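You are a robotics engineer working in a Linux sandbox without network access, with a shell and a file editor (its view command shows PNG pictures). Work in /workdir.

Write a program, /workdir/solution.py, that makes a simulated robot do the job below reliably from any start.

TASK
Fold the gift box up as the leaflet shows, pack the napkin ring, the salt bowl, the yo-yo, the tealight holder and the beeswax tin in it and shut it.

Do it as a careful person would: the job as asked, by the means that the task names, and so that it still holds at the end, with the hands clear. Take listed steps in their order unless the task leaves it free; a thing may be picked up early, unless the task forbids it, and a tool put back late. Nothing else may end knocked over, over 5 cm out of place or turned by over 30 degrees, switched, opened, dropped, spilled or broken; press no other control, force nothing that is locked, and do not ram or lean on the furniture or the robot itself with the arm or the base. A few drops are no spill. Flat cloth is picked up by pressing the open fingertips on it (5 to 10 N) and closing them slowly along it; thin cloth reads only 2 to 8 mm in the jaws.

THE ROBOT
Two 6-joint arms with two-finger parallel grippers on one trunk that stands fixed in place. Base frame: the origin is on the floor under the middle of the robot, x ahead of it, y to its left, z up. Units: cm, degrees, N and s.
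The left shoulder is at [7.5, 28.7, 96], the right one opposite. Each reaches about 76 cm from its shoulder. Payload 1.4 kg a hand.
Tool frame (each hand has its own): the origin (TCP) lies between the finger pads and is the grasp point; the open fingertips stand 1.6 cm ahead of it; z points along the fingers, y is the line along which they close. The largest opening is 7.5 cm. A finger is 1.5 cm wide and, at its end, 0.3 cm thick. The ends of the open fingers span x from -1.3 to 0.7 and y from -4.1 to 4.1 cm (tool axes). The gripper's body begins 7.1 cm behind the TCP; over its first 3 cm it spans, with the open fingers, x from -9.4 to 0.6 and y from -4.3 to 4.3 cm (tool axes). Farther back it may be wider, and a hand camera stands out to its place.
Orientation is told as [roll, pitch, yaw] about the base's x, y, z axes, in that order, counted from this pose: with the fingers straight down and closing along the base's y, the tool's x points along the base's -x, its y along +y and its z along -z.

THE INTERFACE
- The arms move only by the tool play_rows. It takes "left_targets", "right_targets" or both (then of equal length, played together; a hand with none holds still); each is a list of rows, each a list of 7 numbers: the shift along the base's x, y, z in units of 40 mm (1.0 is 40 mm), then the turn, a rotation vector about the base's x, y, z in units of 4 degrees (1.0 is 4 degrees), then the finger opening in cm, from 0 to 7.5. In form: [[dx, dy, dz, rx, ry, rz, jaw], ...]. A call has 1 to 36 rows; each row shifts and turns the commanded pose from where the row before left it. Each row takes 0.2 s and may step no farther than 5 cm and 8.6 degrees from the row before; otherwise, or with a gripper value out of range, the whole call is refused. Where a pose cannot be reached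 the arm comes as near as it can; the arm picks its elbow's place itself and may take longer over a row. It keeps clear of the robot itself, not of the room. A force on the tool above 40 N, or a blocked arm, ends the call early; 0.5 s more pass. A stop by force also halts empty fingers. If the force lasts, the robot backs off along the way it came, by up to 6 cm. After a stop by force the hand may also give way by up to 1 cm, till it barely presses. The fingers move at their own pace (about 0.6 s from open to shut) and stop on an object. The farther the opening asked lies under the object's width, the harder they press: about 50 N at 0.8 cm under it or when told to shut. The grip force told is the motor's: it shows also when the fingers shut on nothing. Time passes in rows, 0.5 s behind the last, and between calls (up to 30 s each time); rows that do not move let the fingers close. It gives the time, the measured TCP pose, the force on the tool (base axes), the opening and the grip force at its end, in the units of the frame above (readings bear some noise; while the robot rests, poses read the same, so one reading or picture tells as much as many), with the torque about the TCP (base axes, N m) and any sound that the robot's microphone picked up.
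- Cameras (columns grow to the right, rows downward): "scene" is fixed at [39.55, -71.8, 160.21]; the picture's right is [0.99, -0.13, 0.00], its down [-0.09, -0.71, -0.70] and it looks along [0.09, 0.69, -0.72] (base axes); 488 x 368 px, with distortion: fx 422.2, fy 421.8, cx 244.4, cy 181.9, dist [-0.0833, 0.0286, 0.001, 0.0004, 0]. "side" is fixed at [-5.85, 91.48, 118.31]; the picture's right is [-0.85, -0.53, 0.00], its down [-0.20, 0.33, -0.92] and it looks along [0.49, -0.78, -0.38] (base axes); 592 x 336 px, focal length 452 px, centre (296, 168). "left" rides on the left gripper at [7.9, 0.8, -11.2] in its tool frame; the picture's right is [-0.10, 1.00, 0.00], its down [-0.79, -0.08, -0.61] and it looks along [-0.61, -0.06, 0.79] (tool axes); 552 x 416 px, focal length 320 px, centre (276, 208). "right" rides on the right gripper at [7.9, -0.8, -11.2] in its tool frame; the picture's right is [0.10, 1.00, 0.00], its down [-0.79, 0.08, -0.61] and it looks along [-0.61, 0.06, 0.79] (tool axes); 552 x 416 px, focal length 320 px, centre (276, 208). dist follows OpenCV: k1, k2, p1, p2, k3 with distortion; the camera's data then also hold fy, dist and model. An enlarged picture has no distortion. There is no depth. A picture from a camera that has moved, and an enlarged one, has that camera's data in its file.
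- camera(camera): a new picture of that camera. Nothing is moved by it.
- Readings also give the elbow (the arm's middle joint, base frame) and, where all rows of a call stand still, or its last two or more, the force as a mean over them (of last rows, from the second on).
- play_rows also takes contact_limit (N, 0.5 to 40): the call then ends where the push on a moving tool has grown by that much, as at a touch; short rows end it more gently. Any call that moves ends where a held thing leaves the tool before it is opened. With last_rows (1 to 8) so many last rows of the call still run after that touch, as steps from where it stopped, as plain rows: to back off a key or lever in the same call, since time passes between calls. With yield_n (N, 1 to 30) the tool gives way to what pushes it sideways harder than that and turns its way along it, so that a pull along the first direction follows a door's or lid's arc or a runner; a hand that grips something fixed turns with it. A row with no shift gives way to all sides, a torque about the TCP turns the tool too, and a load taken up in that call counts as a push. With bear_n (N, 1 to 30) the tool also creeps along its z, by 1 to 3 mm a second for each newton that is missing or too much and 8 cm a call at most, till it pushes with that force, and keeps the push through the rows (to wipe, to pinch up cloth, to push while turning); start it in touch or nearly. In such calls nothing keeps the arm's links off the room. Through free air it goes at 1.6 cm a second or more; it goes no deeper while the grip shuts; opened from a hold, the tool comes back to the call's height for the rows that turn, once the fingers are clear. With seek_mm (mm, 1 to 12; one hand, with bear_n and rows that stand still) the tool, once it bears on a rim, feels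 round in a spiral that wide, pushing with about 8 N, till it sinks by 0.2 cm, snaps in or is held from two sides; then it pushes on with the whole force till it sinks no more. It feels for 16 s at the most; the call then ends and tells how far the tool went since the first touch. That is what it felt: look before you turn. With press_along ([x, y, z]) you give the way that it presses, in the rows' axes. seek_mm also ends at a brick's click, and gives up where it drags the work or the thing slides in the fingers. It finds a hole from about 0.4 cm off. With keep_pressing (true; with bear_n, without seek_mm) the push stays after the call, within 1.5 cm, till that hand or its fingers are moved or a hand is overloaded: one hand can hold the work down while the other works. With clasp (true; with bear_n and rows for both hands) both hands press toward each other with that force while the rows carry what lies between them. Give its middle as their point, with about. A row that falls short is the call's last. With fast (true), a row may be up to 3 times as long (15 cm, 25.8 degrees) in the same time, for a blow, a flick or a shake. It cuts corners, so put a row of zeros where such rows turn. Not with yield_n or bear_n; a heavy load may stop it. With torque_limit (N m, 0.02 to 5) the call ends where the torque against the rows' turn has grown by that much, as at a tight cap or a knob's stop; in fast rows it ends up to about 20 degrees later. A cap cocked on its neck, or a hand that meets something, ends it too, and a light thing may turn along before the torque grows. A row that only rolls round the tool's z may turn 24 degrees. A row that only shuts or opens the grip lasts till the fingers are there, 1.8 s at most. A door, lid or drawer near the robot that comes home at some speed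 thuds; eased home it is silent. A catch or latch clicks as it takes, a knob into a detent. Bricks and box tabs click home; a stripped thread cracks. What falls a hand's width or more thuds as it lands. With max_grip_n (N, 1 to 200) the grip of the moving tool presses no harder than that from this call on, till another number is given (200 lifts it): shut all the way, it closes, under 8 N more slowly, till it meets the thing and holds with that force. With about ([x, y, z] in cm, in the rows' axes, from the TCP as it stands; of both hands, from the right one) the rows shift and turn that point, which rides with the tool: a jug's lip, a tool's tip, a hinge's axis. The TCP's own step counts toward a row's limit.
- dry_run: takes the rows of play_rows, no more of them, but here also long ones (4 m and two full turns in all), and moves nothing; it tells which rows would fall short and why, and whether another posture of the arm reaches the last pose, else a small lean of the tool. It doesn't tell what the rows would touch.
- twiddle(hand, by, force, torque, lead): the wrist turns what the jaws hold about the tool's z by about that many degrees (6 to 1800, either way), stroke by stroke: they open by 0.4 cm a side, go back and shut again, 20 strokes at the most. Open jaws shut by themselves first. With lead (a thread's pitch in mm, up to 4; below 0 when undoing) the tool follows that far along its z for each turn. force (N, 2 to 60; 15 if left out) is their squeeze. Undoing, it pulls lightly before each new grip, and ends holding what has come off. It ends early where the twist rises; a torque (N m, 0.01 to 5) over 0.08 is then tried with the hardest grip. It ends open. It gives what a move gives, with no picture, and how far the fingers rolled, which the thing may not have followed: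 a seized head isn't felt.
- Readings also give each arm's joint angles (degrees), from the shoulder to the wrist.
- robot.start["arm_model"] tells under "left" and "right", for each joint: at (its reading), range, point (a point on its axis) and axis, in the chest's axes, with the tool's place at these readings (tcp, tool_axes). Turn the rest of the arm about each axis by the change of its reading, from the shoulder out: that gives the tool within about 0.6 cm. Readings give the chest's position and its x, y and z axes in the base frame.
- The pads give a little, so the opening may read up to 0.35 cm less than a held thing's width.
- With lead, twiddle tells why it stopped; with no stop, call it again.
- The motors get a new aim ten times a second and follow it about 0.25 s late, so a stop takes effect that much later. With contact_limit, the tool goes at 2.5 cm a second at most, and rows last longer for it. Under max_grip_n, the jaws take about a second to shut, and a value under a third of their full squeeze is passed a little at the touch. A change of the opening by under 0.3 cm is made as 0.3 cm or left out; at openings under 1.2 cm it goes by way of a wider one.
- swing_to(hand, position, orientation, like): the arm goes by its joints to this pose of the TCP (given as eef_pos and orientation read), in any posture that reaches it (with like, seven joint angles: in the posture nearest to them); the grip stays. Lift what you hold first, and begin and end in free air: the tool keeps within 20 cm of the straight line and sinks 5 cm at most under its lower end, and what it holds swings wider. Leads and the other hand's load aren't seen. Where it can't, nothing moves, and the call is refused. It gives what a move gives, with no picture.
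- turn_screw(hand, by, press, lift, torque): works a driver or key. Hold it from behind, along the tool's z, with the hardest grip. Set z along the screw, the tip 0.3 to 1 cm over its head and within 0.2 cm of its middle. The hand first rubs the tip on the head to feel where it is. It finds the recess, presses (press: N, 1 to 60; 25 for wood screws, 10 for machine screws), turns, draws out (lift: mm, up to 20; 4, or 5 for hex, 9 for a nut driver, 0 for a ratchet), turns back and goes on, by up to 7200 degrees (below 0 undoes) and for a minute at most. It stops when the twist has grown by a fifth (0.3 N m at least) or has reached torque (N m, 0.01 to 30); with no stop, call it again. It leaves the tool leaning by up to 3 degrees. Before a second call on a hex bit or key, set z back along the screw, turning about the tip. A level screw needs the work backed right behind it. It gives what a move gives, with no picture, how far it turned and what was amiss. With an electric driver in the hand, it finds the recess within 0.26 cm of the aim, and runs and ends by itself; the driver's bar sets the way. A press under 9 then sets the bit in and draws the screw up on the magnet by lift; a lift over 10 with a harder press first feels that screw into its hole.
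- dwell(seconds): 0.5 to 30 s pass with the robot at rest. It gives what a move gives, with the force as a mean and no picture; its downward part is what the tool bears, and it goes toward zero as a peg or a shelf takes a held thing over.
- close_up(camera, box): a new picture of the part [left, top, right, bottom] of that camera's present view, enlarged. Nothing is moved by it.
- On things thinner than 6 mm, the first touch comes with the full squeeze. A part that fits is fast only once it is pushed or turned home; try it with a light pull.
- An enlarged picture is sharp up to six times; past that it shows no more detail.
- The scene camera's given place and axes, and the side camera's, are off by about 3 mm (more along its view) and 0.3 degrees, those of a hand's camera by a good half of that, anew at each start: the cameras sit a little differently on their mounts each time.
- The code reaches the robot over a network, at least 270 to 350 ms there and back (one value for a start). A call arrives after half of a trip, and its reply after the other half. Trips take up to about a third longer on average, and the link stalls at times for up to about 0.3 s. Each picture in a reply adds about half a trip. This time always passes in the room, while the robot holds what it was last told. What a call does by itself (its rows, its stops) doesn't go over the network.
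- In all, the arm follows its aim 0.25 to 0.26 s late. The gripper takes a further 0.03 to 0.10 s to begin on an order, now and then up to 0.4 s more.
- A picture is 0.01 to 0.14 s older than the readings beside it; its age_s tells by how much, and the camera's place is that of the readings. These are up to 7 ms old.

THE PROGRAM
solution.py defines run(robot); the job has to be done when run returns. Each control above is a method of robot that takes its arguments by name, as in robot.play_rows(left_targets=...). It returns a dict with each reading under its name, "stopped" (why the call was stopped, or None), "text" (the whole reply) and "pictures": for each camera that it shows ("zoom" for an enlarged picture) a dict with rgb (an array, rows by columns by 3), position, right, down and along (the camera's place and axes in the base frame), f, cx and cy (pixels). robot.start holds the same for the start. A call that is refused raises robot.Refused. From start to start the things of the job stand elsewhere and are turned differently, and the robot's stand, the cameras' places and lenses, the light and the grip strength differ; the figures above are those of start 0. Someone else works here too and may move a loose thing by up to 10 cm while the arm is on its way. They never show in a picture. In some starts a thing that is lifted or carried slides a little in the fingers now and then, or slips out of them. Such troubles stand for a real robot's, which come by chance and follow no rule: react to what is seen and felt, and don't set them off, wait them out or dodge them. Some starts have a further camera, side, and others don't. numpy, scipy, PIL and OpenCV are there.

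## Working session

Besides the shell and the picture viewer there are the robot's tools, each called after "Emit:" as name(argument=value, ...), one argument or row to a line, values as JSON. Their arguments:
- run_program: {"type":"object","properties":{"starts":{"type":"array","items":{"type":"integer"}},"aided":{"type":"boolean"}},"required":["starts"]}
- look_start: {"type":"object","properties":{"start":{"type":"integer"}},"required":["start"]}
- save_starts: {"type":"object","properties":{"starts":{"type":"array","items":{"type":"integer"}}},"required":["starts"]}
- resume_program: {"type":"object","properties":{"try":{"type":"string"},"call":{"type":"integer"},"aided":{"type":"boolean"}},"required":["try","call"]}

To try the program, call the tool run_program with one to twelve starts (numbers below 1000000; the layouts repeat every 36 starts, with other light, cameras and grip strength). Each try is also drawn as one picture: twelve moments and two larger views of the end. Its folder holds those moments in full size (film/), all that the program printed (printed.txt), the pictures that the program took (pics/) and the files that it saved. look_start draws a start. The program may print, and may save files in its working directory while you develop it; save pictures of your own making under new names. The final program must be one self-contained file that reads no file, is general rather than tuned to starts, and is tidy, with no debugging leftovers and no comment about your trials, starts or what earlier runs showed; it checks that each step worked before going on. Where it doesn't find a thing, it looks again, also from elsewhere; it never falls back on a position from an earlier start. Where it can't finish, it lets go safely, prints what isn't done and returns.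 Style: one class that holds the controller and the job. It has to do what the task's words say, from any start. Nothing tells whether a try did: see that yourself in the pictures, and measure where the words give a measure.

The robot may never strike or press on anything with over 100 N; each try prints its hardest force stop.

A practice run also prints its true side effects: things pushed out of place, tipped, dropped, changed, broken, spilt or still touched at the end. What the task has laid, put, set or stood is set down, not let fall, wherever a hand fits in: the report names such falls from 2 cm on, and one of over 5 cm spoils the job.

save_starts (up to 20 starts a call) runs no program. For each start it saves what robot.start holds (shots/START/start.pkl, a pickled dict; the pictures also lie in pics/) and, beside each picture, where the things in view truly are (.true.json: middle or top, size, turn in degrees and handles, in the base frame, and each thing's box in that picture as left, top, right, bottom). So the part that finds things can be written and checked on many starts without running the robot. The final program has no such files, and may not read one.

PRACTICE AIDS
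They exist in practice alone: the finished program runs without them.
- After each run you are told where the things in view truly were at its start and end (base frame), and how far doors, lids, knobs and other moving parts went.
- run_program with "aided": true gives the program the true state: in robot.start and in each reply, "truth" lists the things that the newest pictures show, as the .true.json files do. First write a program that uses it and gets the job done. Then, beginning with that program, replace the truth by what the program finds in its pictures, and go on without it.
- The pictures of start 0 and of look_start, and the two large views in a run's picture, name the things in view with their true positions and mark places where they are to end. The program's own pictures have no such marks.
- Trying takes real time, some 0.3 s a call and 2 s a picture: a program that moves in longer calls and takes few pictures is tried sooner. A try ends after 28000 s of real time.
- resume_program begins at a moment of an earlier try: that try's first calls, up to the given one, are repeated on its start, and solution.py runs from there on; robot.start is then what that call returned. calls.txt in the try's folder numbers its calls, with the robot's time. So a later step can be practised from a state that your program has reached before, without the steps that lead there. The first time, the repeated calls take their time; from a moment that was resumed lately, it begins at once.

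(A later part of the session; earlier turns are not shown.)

```bash
cd /workdir && ls && wc -l src/*.py && cat src/1_geometry.py
```

```text
dev
lg.sh
mk.sh
mk2.py
mock.py
mock2.py
mont.py
pics
rect.py
runs
shots
showtruth.py
solution.py
src
start0
  368 src/1_geometry.py
  215 src/2_pictures.py
  302 src/3_control.py
  246 src/4_seeing.py
  125 src/5_gifts.py
  275 src/6_tray.py
  201 src/7_lid.py
   39 src/8_job.py
    4 src/9_run.py
 1775 total
"""Folds the gift box up from its flat blank, packs the five gifts in it and shuts it.

Lengths are in cm, angles in degrees, forces in N; poses are 4 x 4 matrices. The box frame lies
under the middle of the box's floor, with y toward the lid and z up.
"""
import contextlib
import itertools
import re
from types import SimpleNamespace

import cv2
import numpy as np
from scipy import ndimage
from scipy.optimize import least_squares, linear_sum_assignment
from scipy.spatial import cKDTree
from scipy.spatial.transform import Rotation


# ---------------------------------------------------------------------------------- geometry

def sin(deg):
    return np.sin(np.radians(deg))


def cos(deg):
    return np.cos(np.radians(deg))


def atan2(y, x):
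    return np.degrees(np.arctan2(y, x))


def norm(v):
    return np.linalg.norm(v, axis=-1)


def unit(v):
    return np.asarray(v, float) / (norm(v)[..., None] + 1e-12)


def spin(axis, deg):
    """Rotation about coordinate axis 0, 1 or 2; deg may be an array."""
    i, j = (axis + 1) % 3, (axis + 2) % 3
    R = np.zeros(np.shape(deg) + (3, 3))
    R[..., axis, axis] = 1
    R[..., i, i] = R[..., j, j] = cos(deg)
    R[..., j, i] = sin(deg)
    R[..., i, j] = -R[..., j, i]
    return R


def rx(deg):
    return spin(0, deg)


def ry(deg):
    return spin(1, deg)


def rz(deg):
    return spin(2, deg)


def from_vector(deg):
    return Rotation.from_rotvec(np.radians(deg)).as_matrix()


def to_vector(R):
    return np.degrees(Rotation.from_matrix(R).as_rotvec())


def pose(R=np.eye(3), p=(0, 0, 0)):
    M = np.zeros(np.broadcast_shapes(np.shape(R)[:-2], np.shape(p)[:-1]) + (4, 4))
    M[..., :3, :3], M[..., :3, 3], M[..., 3, 3] = R, p, 1
    return M


def inv(M):
    return np.linalg.inv(M)


def apply(M, points):
    return (M[..., :3, :3] @ np.asarray(points, float)[..., None])[..., 0] + M[..., :3, 3]


def nudge(x):
    """The pose given by a shift and a rotation vector."""
    return pose(from_vector(x[3:6]), x[:3])


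def offset(M):
    """The shift and the rotation vector of a pose."""
    return np.concatenate([M[..., :3, 3], to_vector(M[..., :3, :3])], -1)


def yaw_of(M):
    return atan2(M[1, 0], M[0, 0])


def axes(z, y):
    """The rotation with this z axis and a y axis as near as can be to the given one."""
    z = unit(z)
    x = unit(np.cross(y, z))
    return np.stack([x, np.cross(z, x), z], -1)


def pointing(azimuth, dip, roll):
    """Fingers toward the azimuth and dip below level; at roll 0 the hand's camera is on top."""
    return rz(azimuth) @ ry(dip) @ rx(roll) @ axes((1, 0, 0), (0, -1, 0))


def upright(flip, roll=0, pitch=0):
    """Fingers down and closing along x, then pitched about x and rolled about y."""
    return ry(roll) @ rx(pitch) @ axes((0, 0, -1), (flip, 0, 0))


def facing(hand, roll=0):
    """Fingers closing along x and slanting toward the other hand, so that both fit side by side."""
    return upright(SIGN[hand], roll, -30 * SIGN[hand])


def segment_gap(a, b, c, d):
    """Distance between the segments ab and cd."""
    u, v, w = b - a, d - c, a - c
    uu, uv, vv, uw, vw = ((p * q).sum(-1) for p, q in ((u, u), (u, v), (v, v), (u, w), (v, w)))
    s = np.clip((uv * vw - vv * uw) / (uu * vv - uv * uv + 1e-9), 0, 1)
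    t = np.clip((uv * s + vw) / (vv + 1e-9), 0, 1)
    s = np.clip((uv * t - uw) / (uu + 1e-9), 0, 1)
    return norm(w + s[..., None] * u - t[..., None] * v)


# ---------------------------------------------------------------------------------- the arms

HANDS = ('left', 'right')
OTHER = {'left': 'right', 'right': 'left'}
SIGN = {'left': 1, 'right': -1}
SHOULDER = {hand: np.array((5.99, 30 * g, 96)) for hand, g in SIGN.items()}
TABLE = 74.0
TIP = 1.35                                   # where the fingertips touch, ahead of the TCP
FINGERS_DOWN = np.diag([-1.0, 1, -1])
LOWEST = np.array([-148, -88, 22, -88, 2, -118.0])
HIGHEST = np.array([173, 118, 175, 88, 178, 118.0])
STIFFNESS = np.array([80, 80, 80, 10, 10, 10.0])                 # N m per radian
FRICTION_LAG = np.array([0.17, 0.36, 0.27, 0.21, 0.24, 0.24])    # how far each joint trails
MOUNT = {hand: pose(axes((-0.61, -0.06 * g, 0.791), (-0.787, -0.077 * g, -0.612)),
                    (7.9, 0.8 * g, -11.25)) for hand, g in SIGN.items()}
# Calibration of one arm: 6 joint offsets, 4 sags under gravity, shoulder pose, camera mount.
USUAL_ERROR = np.r_[np.zeros(6), 0.06, 0.05, 0.45, 1.0, 0, 0, -0.2, 0, -1.3, 0, np.zeros(6)]
ERROR_SPREAD = np.r_[0.6, 1, 1, 2.5, 1.5, 3, 0.04, 0.1, 0.3, 0.4, 1, 0.5, 0.5, 0.2, 0.6, 0.2,
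                     0.17, 0.17, 0.22, 0.17, 0.17, 0.17]
# Capsules round an arm: link, the two ends, radius. The last four are the fingers' edges.
CAPSULES = [(1, (0, 0, 0), (0, 0.4, 28.2), 7.4), (2, (0, 0, 6.6), (25.9, 0, 7.5), 3.7),
            (3, (-1, 0, 2), (7.3, 0, 7), 3.2), (3, (0.9, -1.1, 0.5), (0.9, 1.1, 0.5), 4.0),
            (6, (-4.5, 0, -16.8), (-4.5, 0, -13), 2.6), (6, (-1.2, 0, -13.8), (9.5, 0, -11.2), 0.6),
            (6, (-0.5, -4.8, -9), (-0.5, 4.8, -9), 0.5), (6, (-9, -4.6, -8.6), (-9, 4.6, -8.6), 0.3)]
CAPSULES += [(6, (0, 0, 1), (x, 2.3 * g, -5.8), 0.2) for g in (1, -1) for x in (0.6, -9)]
BASE_PLATE = np.array([list(itertools.product((x, x + 5), (y, y + 6), (79, 87)))
                       for x in (2, 7, 12) for y in range(-42, 42, 6)])
CAPSULE_LINK, CAPSULE_A, CAPSULE_B, RADIUS = map(np.array, zip(*CAPSULES))


def links(hand, q):
    """Poses of the six links and of the tool at the joint angles q."""
    g = SIGN[hand]
    q = np.moveaxis(np.asarray(q, float), -1, 0)
    chain = [pose(rz(-g * q[0]), SHOULDER[hand])]
    for R, p in ((ry(q[1]), (2, 0, 0)), (ry(q[2] - 90), (0, 0, 26.4)), (ry(q[3]), (24.5, 0, 6)),
                 (rz(g * (q[4] - 90)), (7.4, 0, 0)), (rx(-g * q[5]), (0, 0, 0)),
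                 (ry(90), (16.62, 0, -4.4))):
        chain.append(chain[-1] @ pose(R, p))
    return np.stack(chain, -3)


def tool(hand, q):
    return links(hand, q)[..., 6, :, :]


def joint_axes(hand, chain):
    g = SIGN[hand]
    local = np.array([(0, 0, -g), (0, 1, 0), (0, 1, 0), (0, 1, 0), (0, 0, g), (-g, 0, 0)], float)
    return (chain[..., :6, :3, :3] @ local[..., None])[..., 0]


def joints(hand, M):
    """Joint angles for a tool pose, and their least margin to a limit (below 0: out of reach)."""
    g = SIGN[hand]
    upper, fore = 26.4, np.hypot(24.5, 6)
    x, y, z = np.moveaxis(apply(M, (-4.4, 0, -16.62)) - SHOULDER[hand], -1, 0)
    turn = atan2(y, x)
    R = rz(-turn) @ M[..., :3, :3] @ ry(-90)
    swing = np.degrees(np.arcsin(np.clip(R[..., 1, 0], -1, 1)))
    dip = (atan2(-R[..., 2, 0], R[..., 0, 0]) + 90) % 360 - 90
    R = rz(-swing) @ ry(-dip) @ R
    out, up = np.hypot(x, y) - 2 - 7.4 * cos(dip), z + 7.4 * sin(dip)
    reach = np.hypot(out, up)
    bend = np.degrees(np.arccos(np.clip((reach**2 - upper**2 - fore**2) / (2 * upper * fore), -1, 1)))
    lift = atan2(out, up) - atan2(fore * sin(bend), upper + fore * cos(bend))
    elbow = bend + atan2(6, 24.5)
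    q = np.stack([-g * turn, lift, elbow, dip - lift - elbow + 90, 90 + g * swing,
                  -g * atan2(R[..., 2, 1], R[..., 1, 1])], -1)
    beyond = np.maximum(reach - upper - fore, 0)
    return q, np.minimum(q - LOWEST, HIGHEST - q).min(-1) - 8 * beyond


def bearing(hand, q, at, push):
    """The angles to command for the soft joints to stay at q while the point at pushes."""
    chain = links(hand, q)
    levers = np.cross(joint_axes(hand, chain), at[..., None, :] - chain[..., :6, :3, 3]) / 100
    return q + np.degrees((levers @ push[..., None])[..., 0] / STIFFNESS)


def true_tool(hand, q, error):
    """Where the tool really is when the motors read q, given the arm's calibration."""
    chain = links(hand, q)
    weights = np.array([1.3, 0.85, 0.5, 0.4, 0.8]) * 0.0981
    middles = apply(chain[..., 1:6, :, :], [(0, 0, 13), (12, 0, 5), (6, 0, 5), (0, 0, 0), (6, 0, 0)])
    turn = joint_axes(hand, chain)
    bent = q + error[:6]
    for j in range(1, 5):
        lever = ((middles - chain[..., j, None, :3, 3]) * weights[:, None])[..., j - 1:, :].sum(-2)
        bent[..., j] += error[5 + j] * np.cross(lever, turn[..., j, :])[..., 2]
    return pose(p=SHOULDER[hand]) @ nudge(error[10:16]) @ pose(p=-SHOULDER[hand]) @ tool(hand, bent)


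def true_camera(hand, q, error):
    return true_tool(hand, q, error) @ MOUNT[hand] @ nudge(error[16:])


def capsules(hand, q, width):
    """The two ends of each of the arm's capsules."""
    chain = links(hand, q)[..., CAPSULE_LINK, :, :]
    spread = np.outer([0] * 8 + [1, 1, -1, -1], (0, width / 2, 0))
    return apply(chain, CAPSULE_A + spread), apply(chain, CAPSULE_B + spread)


def body_gap(hand, a, b):
    """Clearance of an arm's capsules from the robot's body, and of its wrist from the shoulder's axis."""
    points = np.linspace(a[..., 2:, :], b[..., 2:, :], 9)
    beyond = np.stack([points[..., 0] - 16.3, abs(points[..., 2] - 82.85) - 3.45], -1)
    plate = (norm(np.maximum(beyond, 0)) + np.minimum(beyond.max(-1), 0)).min(0) - RADIUS[2:]
    mast = segment_gap(a, b, np.array((1.8, 0, 86)), np.array((1.8, 0, 150))) - RADIUS - 2
    pedestal = segment_gap(a, b, SHOULDER[hand] - (0, 0, 10), SHOULDER[hand]) - RADIUS - 5.7
    upper = segment_gap(a, b, a[..., :1, :], b[..., :1, :]) - RADIUS - 4.8
    overhead = norm((a - SHOULDER[hand])[..., 3:4, :2]) - 6
    return np.concatenate([plate, mast[..., 1:], pedestal[..., 2:], upper[..., 3:], overhead], -1).min(-1)


def hand_gap(hand, M, width, points):
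    """Clearance of the fingers, the gripper's body and its camera from a cloud of points."""
    local = (points - M[..., None, :3, 3]) @ M[..., :3, :3]
    x, y, z = np.moveaxis(local, -1, 0)
    back, out = TIP - z, abs(y) - width / 2
    finger = np.max([-out, 0.96 * (out - 0.3 - 0.27 * back), x - 0.6,
                     -0.77 * (x + 0.6 + 0.84 * back), -back, back - 8.7], 0)
    body = np.max([x - 0.6, -9.4 - x, abs(y) - 5.3, z + 7.1, -10.2 - z], 0)
    camera = norm(local - MOUNT[hand][:3, 3]) - 2
    return np.min([finger, body, camera], 0).min(-1)


# ----------------------------------------------------------------------------------- the box

THICKNESS = 0.3
WALL = 4.88
FLANK = {-1: 'left', 1: 'right'}
END = {-1: 'front', 1: 'back'}
LAST_STATION = (43, -9, 15)                  # where the box is packed and shut


def cut_panels():
    """For each panel: its parent, its hinge (a point, the axis, the way it folds), its outline."""
    def mirrored(*half):
        return list(half) + [(-x, y) for x, y in half[::-1]]

    panels = {
        'floor': (None, None, mirrored((9.15, -9.65), (9.15, 9.65))),
        'front': ('floor', (0, -9.65, 0, -1), mirrored((9.25, -14.57), (9.25, -9.65))),
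        'top': ('front', (0, -14.57, 0, -1), mirrored((8.86, -15.24), (8.86, -14.57))),
        'inner': ('top', (0, -15.24, 0, -1), mirrored((8.58, -19.83), (8.86, -15.24))),
        'back': ('floor', (0, 9.65, 0, 1), mirrored((9.14, 9.65), (9.14, 14.55))),
        'lid': ('back', (0, 14.55, 0, 1), mirrored((8.74, 14.55), (8.74, 32.9))),
        'flap': ('lid', (0, 32.9, 0, 1), mirrored((8.22, 32.9), (7.04, 36.97)))}
    for g, flank in FLANK.items():
        for name, parent, hinge, outline in (
                ('side', 'floor', (9.15 * g, 0, 1, -g),
                 [(9.15, -9.33), (14.03, -9.33), (14.03, 9.33), (9.15, 9.33)]),
                ('front ear', f'{flank} side', (0, -9.33, 0, -1),
                 [(9.46, -9.33), (9.46, -15.21), (12.83, -15.21), (13.84, -13.19), (13.84, -9.33)]),
                ('back ear', f'{flank} side', (0, 9.33, 0, 1),
                 [(13.84, 9.33), (13.84, 13.02), (12.84, 15.04), (9.45, 15.04), (9.45, 9.33)]),
                ('wing', 'lid', (8.7 * g, 0, 1, -g),
                 [(8.74, 15.18), (9.97, 15.64), (11.19, 16.83), (12.79, 19.66), (12.79, 30.66),
                  (8.74, 32.24)]),
                ('tab', 'inner', (0, 0, 0, 1),
                 [(3.3, -19.83), (3.5, -20.12), (6.5, -20.12), (6.7, -19.83)])):
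            panels[f'{flank} {name}'] = (parent, hinge, [(g * x, y) for x, y in outline])
    return panels


def sample_panels():
    """Rows of (panel, x, y, ...) for the panels' corners, their edges (with direction), their faces."""
    corners, edges, faces = [], [], []
    for k, (_, _, outline) in enumerate(PANELS.values()):
        outline = np.array(outline, np.float32)
        corners += [(k, x, y, z) for x, y in outline for z in (0, THICKNESS)]
        for a, b in zip(outline, np.roll(outline, -1, 0)):
            count = int(norm(b - a) / 0.45)
            edges += [(k, *(a + (i + 0.5) / count * (b - a)), 0, *unit(b - a), 0) for i in range(count)]
        spans = [np.linspace(lo, hi, int((hi - lo) / 1.5) + 2)
                 for lo, hi in zip(outline.min(0), outline.max(0))]
        faces += [(k, x, y, THICKNESS / 2) for x, y in itertools.product(*spans)
                  if cv2.pointPolygonTest(outline, (float(x), float(y)), True) > -0.5]
    return [(np.array(rows)[:, 0].astype(int), np.array(rows)[:, 1:]) for rows in (corners, edges, faces)]


PANELS = cut_panels()
TRAY = {name: 90 for name in PANELS if name.endswith(('side', 'ear', 'front', 'top', 'inner'))}
INDEX = {name: k for k, name in enumerate(PANELS)}
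(CORNER_PANEL, CORNERS), (EDGE_PANEL, EDGES), (FACE_PANEL, FACES) = sample_panels()


def panel_poses(folds):
    """For each panel, the pose that takes it from the flat blank to its folded place."""
    poses = [np.eye(4)]
    for name, (parent, (x, y, axis, way), _) in list(PANELS.items())[1:]:
        R, pivot = spin(axis, way * folds.get(name, 0)), np.array((x, y, THICKNESS / 2))
        poses.append(poses[INDEX[parent]] @ pose(R, pivot - R @ pivot))
    return np.array(poses)


def on_table(x, y, yaw=0):
    return pose(rz(yaw), (x, y, TABLE))


def station(x, y, yaw, tilt=0):
    """The pose of the tray when it rests on its front edge, with that edge's middle at x, y."""
    return on_table(x, y, yaw) @ pose(rx(tilt)) @ pose(p=(0, 9.8, 0))


def box_points(box, folds):
    return apply(box @ panel_poses(folds)[FACE_PANEL], FACES)


# --------------------------------------------------------------------------------- the gifts

def turned(*profile):
    return np.array([(r * cos(a), r * sin(a), z) for r, z in profile for a in range(0, 360, 20)])


# For each gift, in the order of packing: its width, the hull of what shows against the table, its
# looks and how much they vary. Looks are the logs of red over green, of green over blue and of
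# green, all taken against the table's colour, and the area covered.
GIFTS = {
    'napkin ring': dict(width=4.5, hull=turned((2.1, 0), (2.3, 1.2), (2.1, 2.4)),
                        looks=(0.38, 0.35, -0.13, 23), vary=(0.09, 0.08, 0.2, 9)),
    'tealight holder': dict(width=5.4, square=True,
                            hull=np.array(list(itertools.product((-2.7, 2.7), (-2.7, 2.7), (0, 2.4)))),
                            looks=(0.04, 0.13, 0.55, 41), vary=(0.05, 0.1, 0.18, 6)),
    'salt bowl': dict(width=5.25, hull=turned((1.9, 0), (2.55, 1.2), (2.65, 2.3)),
                      looks=(0.2, 0.4, 0.1, 33), vary=(0.05, 0.08, 0.2, 6)),
    'yo-yo': dict(width=5.2, hull=turned((2.1, 0), (2.6, 0.4), (2.6, 2), (2.1, 2.4)),
                  looks=(0.65, 0.18, -0.08, 31), vary=(0.14, 0.08, 0.2, 7)),
    'beeswax tin': dict(width=5.0, hull=turned((2.45, 2)),
                        looks=(0.03, 0.45, 0.7, 21), vary=(0.07, 0.33, 0.25, 5))}


def unlikeness(looks, name):
    """Under about 3 where a thing of these looks may be this gift."""
    return norm((looks - GIFTS[name]['looks']) / GIFTS[name]['vary'])
```

```bash
cd /workdir && cat src/3_control.py
```

```text
Key = dict


class GiftBoxJob:
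    """The controller of both arms, and the job.

    A hand moves from key to key. A key may give, in self.frame: at or by (where the tip is to be),
    R (the tool's axes) and push (a force to bear with); also tip (x on the fingertip, and which
    finger: -1, 1, or 0 for midway), width (the opening) and squeeze (how far under it the jaws are
    sent); and its pace: speed (cm a row), turn (degrees a row) and rows (the least number).
    """

    def __init__(self, robot):
        self.robot = robot
        self.reply = robot.start
        self.frame = np.eye(4)
        self.error = {hand: USUAL_ERROR.copy() for hand in HANDS}
        self.command = {hand: self.reading(hand) for hand in HANDS}
        self.aim, self.sent, self.posture = {}, {}, {}
        self.heading = {hand: np.zeros(6) for hand in HANDS}
        self.heard = []
        for hand in HANDS:
            self.adopt(hand)
        self.colours = {}
        self.box = None
        self.folds = {}
        self.gifts = {}
        self.packed = set()
        self.carrier = None
        self.tray_held = False
        self.bare = None
        self.backdrop = np.array(list(itertools.product([52], range(-24, 57, 3), range(74, 105, 3))))

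    # -------------------------------------------------------------------------------- moving

    def reading(self, hand):
        turn = Rotation.from_euler('xyz', self.reply[hand + '_orientation'], degrees=True)
        return pose(turn.as_matrix() @ FINGERS_DOWN, self.reply[hand + '_eef_pos'])

    def angles(self, hand):
        return joints(hand, self.reading(hand))[0]

    def opening(self, hand):
        return float(np.clip(self.reply[hand + '_gripper_width'], 0, 7.5))

    def place_of(self, hand):
        return true_tool(hand, self.angles(hand), self.error[hand])

    def adopt(self, hand):
        """Takes where the hand is as where it is meant to be; a grip is kept."""
        width = self.opening(hand)
        squeeze = 1.3 * (self.reply[hand + '_gripper_force'] > 4)
        self.aim[hand] = dict(pose=self.place_of(hand), width=width, squeeze=squeeze, tip=(0, 0), push=np.zeros(3))
        self.posture[hand] = self.angles(hand)
        self.sent[hand] = (self.reading(hand), max(width - squeeze, 0))

    def motor_angles(self, hand, wanted):
        """What the motors have to read for the tool truly to be at the wanted pose."""
        asked = wanted
        for _ in range(3):
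            got = true_tool(hand, joints(hand, asked)[0], self.error[hand])
            asked = pose(wanted[..., :3, :3] @ inv(got[..., :3, :3]) @ asked[..., :3, :3],
                         (asked + wanted - got)[..., :3, 3])
        return joints(hand, asked)

    @staticmethod
    def tip_point(tip, width):
        return np.array((tip[0], tip[1] * width / 2, TIP))

    def resolve(self, aim, key):
        """The aim that a key leads to from the given one."""
        new = {**aim, **{name: key[name] for name in ('width', 'squeeze', 'tip') if name in key}}
        turn = self.frame[:3, :3]
        R = turn @ key['R'] if 'R' in key else aim['pose'][:3, :3]
        at = apply(aim['pose'], self.tip_point(new['tip'], aim['width'])) + turn @ key.get('by', (0, 0, 0))
        if 'at' in key:
            at = apply(self.frame, key['at'])
        new['pose'] = pose(R, at - R @ self.tip_point(new['tip'], new['width']))
        if 'push' in key:
            new['push'] = turn @ key['push']
        return new

    @staticmethod
    def rows_needed(start, end, key):
        step = offset(inv(start['pose']) @ end['pose'])
        return int(np.ceil(max(norm(step[:3]) / key.get('speed', 2), norm(step[3:]) / key.get('turn', 6),
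                               norm(end['push'] - start['push']) / 3, key.get('rows', 1)) - 1e-6))

    def target(self, hand, start, end, share):
        """The pose and opening to command this far between two aims.

        The soft joints are led by what the push will bend them and by what friction holds back.
        """
        def mix(a, b):
            return a + share * (b - a)

        tips = [self.tip_point(end['tip'], aim['width']) for aim in (start, end)]
        R = start['pose'][:3, :3]
        R = R @ from_vector(share * to_vector(R.T @ end['pose'][:3, :3]))
        at = mix(apply(start['pose'], tips[0]), apply(end['pose'], tips[1]))
        q, margin = self.motor_angles(hand, pose(R, at - R @ mix(*tips)))
        if margin < -15:
            raise RuntimeError(f"the {hand} hand can't reach")
        q = np.clip(bearing(hand, q, at, mix(start['push'], end['push'])), LOWEST, HIGHEST)
        self.heading[hand] = np.clip(self.heading[hand] + (q - self.posture[hand]) / 0.08, -1, 1)
        self.posture[hand] = q
        jaw = float(np.clip(mix(start['width'], end['width']) - end['squeeze'], 0, 7.5))
        if abs(jaw - self.sent[hand][1]) < 0.299 and 0 < jaw < 7.5:
            jaw = self.sent[hand][1]
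        self.sent[hand] = (tool(hand, q + FRICTION_LAG * self.heading[hand]), jaw)
        return self.sent[hand]

    def row(self, hand, goal, jaw):
        """The row that takes the commanded pose to the goal, rounded as the robot rounds it."""
        now = self.command[hand]
        shift, turn = goal[:3, 3] - now[:3, 3], to_vector(goal[:3, :3] @ now[:3, :3].T)
        shift = np.round(shift * 4.9 / max(norm(shift), 4.9), 2)
        turn = np.round(turn * 8.4 / max(norm(turn), 8.4), 1)
        self.command[hand] = pose(from_vector(turn) @ now[:3, :3], now[:3, 3] + shift)
        return np.r_[shift / 4, turn / 4, jaw].tolist()

    def send(self, targets, **limits):
        """Makes one call; tells why it was stopped or fell short, if it did."""
        rows = {hand + '_targets': [self.row(hand, *t) for t in targets[hand]] for hand in targets}
        self.reply = self.robot.play_rows(**rows, **limits)
        self.heard += re.findall(r'\w+', str(self.reply.get('heard') or ''))
        trouble = self.reply['stopped']
        for hand in HANDS:
            if self.reply['stopped'] or f'{hand} hand out of reach' in self.reply['text']:
                short = offset(inv(self.command[hand]) @ self.reading(hand))
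                self.command[hand] = self.reading(hand)
                if norm(short[:3]) > 2.5 or norm(short[3:]) > 10:
                    trouble = trouble or f'the {hand} hand falls short'
        return trouble

    def play(self, targets, **limits):
        """Plays the targets, call by call. Card slipping from the jaws is no reason to stop."""
        done, count = 0, len(next(iter(targets.values())))
        while done < count:
            stopped = self.send({hand: targets[hand][done:done + 36] for hand in targets}, **limits)
            if not stopped:
                done += 36
                continue
            if 'left the tool' not in stopped:
                raise RuntimeError(stopped.split(';')[0])
            row = re.search(r'row (\d+)', stopped)
            done += max(int(row[1]) - 1, 1) if row else 1
            for idle in set(HANDS) - set(targets):
                self.send({idle: [self.sent[idle]]})

    def move_both(self, paths, hold=0, **limits):
        """Moves the hands through their lists of keys in step, then holds for so many rows."""
        targets = {hand: [] for hand in paths}
        try:
            for keys in itertools.zip_longest(*paths.values(), fillvalue={}):
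                ends = {hand: self.resolve(self.aim[hand], key) for hand, key in zip(paths, keys)}
                count = max(self.rows_needed(self.aim[h], ends[h], key) for h, key in zip(paths, keys))
                for hand, i in itertools.product(paths, range(1, count + 1)):
                    targets[hand].append(self.target(hand, self.aim[hand], ends[hand], i / count))
                self.aim.update(ends)
            self.play({hand: rows + rows[-1:] * hold for hand, rows in targets.items()}, **limits)
        except (RuntimeError, self.robot.Refused):
            for hand in HANDS:
                self.adopt(hand)
            raise

    def move(self, hand, *keys, **options):
        self.move_both({hand: keys}, **options)

    def wait(self, seconds):
        self.reply = self.robot.dwell(seconds=seconds)

    def touch_down(self, hand, at, force):
        """Sets the tip down gently from above, then bears on it."""
        self.move(hand, Key(at=np.add(at, (0, 0, 1))), Key(by=(0, 0, -1.2), speed=0.4),
                  Key(at=at, push=(0, 0, -force)))

    def let_go(self, hand):
        """Eases off, opens a little and withdraws upward."""
        up = self.frame[2, :3]
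        width = self.opening(hand)
        self.tray_held &= hand == 'left'
        self.move(hand, Key(push=(0, 0, 0)), Key(by=0.3 * up),
                  Key(tip=(0, 0), width=min(width + 3, 7.5), squeeze=0, rows=3), Key(by=7 * up))

    def free_hands(self):
        """Sets down whatever is held, lets go of it and withdraws."""
        for hand in HANDS:
            with contextlib.suppress(RuntimeError, self.robot.Refused):
                if self.aim[hand]['squeeze'] and self.carrier == hand:
                    self.frame = np.eye(4)
                    height = self.place_of(hand)[2, 3] - TABLE - TIP
                    self.move(hand, Key(by=(0, 0, 0.5 - height), speed=0.4), contact_limit=6)
                elif hand == 'right' and self.tray_held:
                    self.bring_tray(*LAST_STATION, 0)
            with contextlib.suppress(RuntimeError, self.robot.Refused):
                q = joints(hand, self.place_of(hand))[0]
                if self.clearance(hand, q[None], self.opening(hand), self.obstacles())[0, 1:3].min() < 2:
                    self.let_go(hand)
        self.carrier = None

    def obstacles(self):
        """A cloud of points on all that stands on the table."""
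        rim = np.array([(3 * cos(a), 3 * sin(a), 2.5) for a in range(0, 360, 45)] + [(0, 0, 2.5)])
        clouds = [self.backdrop] + [apply(place, rim) for place in self.gifts.values()]
        return np.vstack(clouds if self.box is None else clouds + [box_points(self.box, self.folds)])

    def clearance(self, hand, q, width, points):
        """For each posture, its gaps to the robot's body, the table, the points and the other arm."""
        a, b = capsules(hand, q, width)
        other = OTHER[hand]
        c, d = capsules(other, joints(other, self.aim[other]['pose'])[0], self.opening(other))
        arms = segment_gap(a[:, :, None], b[:, :, None], c, d) - RADIUS[:, None] - RADIUS
        thin = points[::4]
        wrist = segment_gap(a[:, 1:6, None], b[:, 1:6, None], thin, thin) - RADIUS[1:6, None]
        things = np.minimum(wrist.min((1, 2)), hand_gap(hand, tool(hand, q), width, points))
        table = (np.minimum(a, b)[..., 2] - RADIUS).min(1) - TABLE
        return np.stack([body_gap(hand, a, b), table, things, arms.min((1, 2))], 1)

    def plan(self, hand, start, goal, width):
        """A list of postures that leads clear of everything from the start to the goal."""
        points = self.obstacles()
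        ends = self.clearance(hand, np.array([start, goal]), width, points)
        needed = np.minimum(ends.min(0) - 0.3, (2.5, 5.5, 2, 3.5))

        def line(a, b, step):
            return np.linspace(a, b, int(abs(b - a).max() / step) + 2)

        def free(a, b):
            return all((self.clearance(hand, line(a, b, step), width, points) >= needed).all()
                       for step in (15, 2.5))

        def nearest(tree, q):
            return min(tree, key=lambda branch: norm(branch[-1] - q))

        random = np.random.default_rng(0)
        trees, way = ([[start]], [[goal]]), [start, goal] if free(start, goal) else None
        for i in range(0 if way else 2500):
            guess = (start + goal) / 2 + random.normal(size=6) * min(10 + i, 50)
            guess = np.clip(guess, LOWEST + 9, HIGHEST - 9)
            branch = nearest(trees[i % 2], guess)
            guess = branch[-1] + (guess - branch[-1]) * 20 / max(abs(guess - branch[-1]).max(), 20)
            if free(branch[-1], guess):
                trees[i % 2].append(branch + [guess])
                meeting = nearest(trees[1 - i % 2], guess)
                if free(meeting[-1], guess):
                    way = (branch + [guess] + meeting[::-1])[::-1 if i % 2 else 1]
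                    break
        if not way:
            raise RuntimeError(f'the {hand} arm finds no free way')
        postures = []
        while len(way) > 1:
            j = next(j for j in range(len(way) - 1, 0, -1) if j == 1 or free(way[0], way[j]))
            postures += list(line(way[0], way[j], 6)[1:])
            way = way[j:]
        return postures

    def travel(self, hand, key):
        """Takes the hand through free air to a key."""
        aim, goal = self.aim[hand], self.resolve(self.aim[hand], key)
        end, margin = joints(hand, goal['pose'])
        if margin < -4:
            raise RuntimeError(f"the {hand} hand can't reach")
        way = self.plan(hand, joints(hand, aim['pose'])[0], end, aim['width'])
        keys = [Key(R=M[:3, :3], at=apply(M, (0, 0, TIP)), tip=(0, 0), speed=4.5, turn=8.3)
                for M in inv(self.frame) @ tool(hand, np.array(way))]
        self.move(hand, *keys, {name: goal[name] for name in ('tip', 'width', 'squeeze')}, hold=1)
        asked = self.sent[hand][0]
        astray = offset(inv(asked) @ self.reading(hand))
        if norm(astray[:3]) > 0.9 or norm(astray[3:]) > 2:
            turn = Rotation.from_matrix(asked[:3, :3] @ FINGERS_DOWN).as_euler('xyz', degrees=True)
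            self.reply = self.robot.swing_to(hand=hand, position=asked[:3, 3].tolist(),
                                             orientation=turn.tolist(),
                                             like=np.insert(self.posture[hand], 2, 0).tolist())
            self.command[hand] = asked

    def take_posture(self, hand, q, **jaws):
        M = inv(self.frame) @ tool(hand, q)
        self.travel(hand, Key(R=M[:3, :3], at=apply(M, (0, 0, TIP)), tip=(0, 0), **jaws))

    def park(self, hand):
        """Takes the arm out of the other one's way."""
        rest = np.array((-35.0, 5, 90, 65, 90, 0))
        if abs(joints(hand, self.aim[hand]['pose'])[0] - rest).max() > 10:
            self.take_posture(hand, rest)

    def ease(self, hand, keys):
        """How much room the arm has at the tightest of these keys; the fingers may touch things."""
        aims = list(itertools.accumulate(keys, self.resolve, initial=self.aim[hand]))[1:]
        poses = np.array([aim['pose'] for aim in aims])
        q, margin = joints(hand, poses)
        if margin.min() < -5:
            return margin.min() / 4
        a, b = capsules(hand, q, aims[0]['width'])
        points = self.obstacles()[::2]
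        things = segment_gap(a[:, 1:6, None], b[:, 1:6, None], points, points) - RADIUS[1:6, None]
        table = np.minimum(a, b)[:, :6, 2] - RADIUS[:6] - TABLE
        q, margin = self.motor_angles(hand, poses)
        q = np.r_[q, bearing(hand, q, poses[:, :3, 3], np.array([aim['push'] for aim in aims]))]
        body = body_gap(hand, *capsules(hand, q, aims[0]['width']))
        return min(margin.min() / 4, body.min() - 0.7, things.min(), table.min())
```

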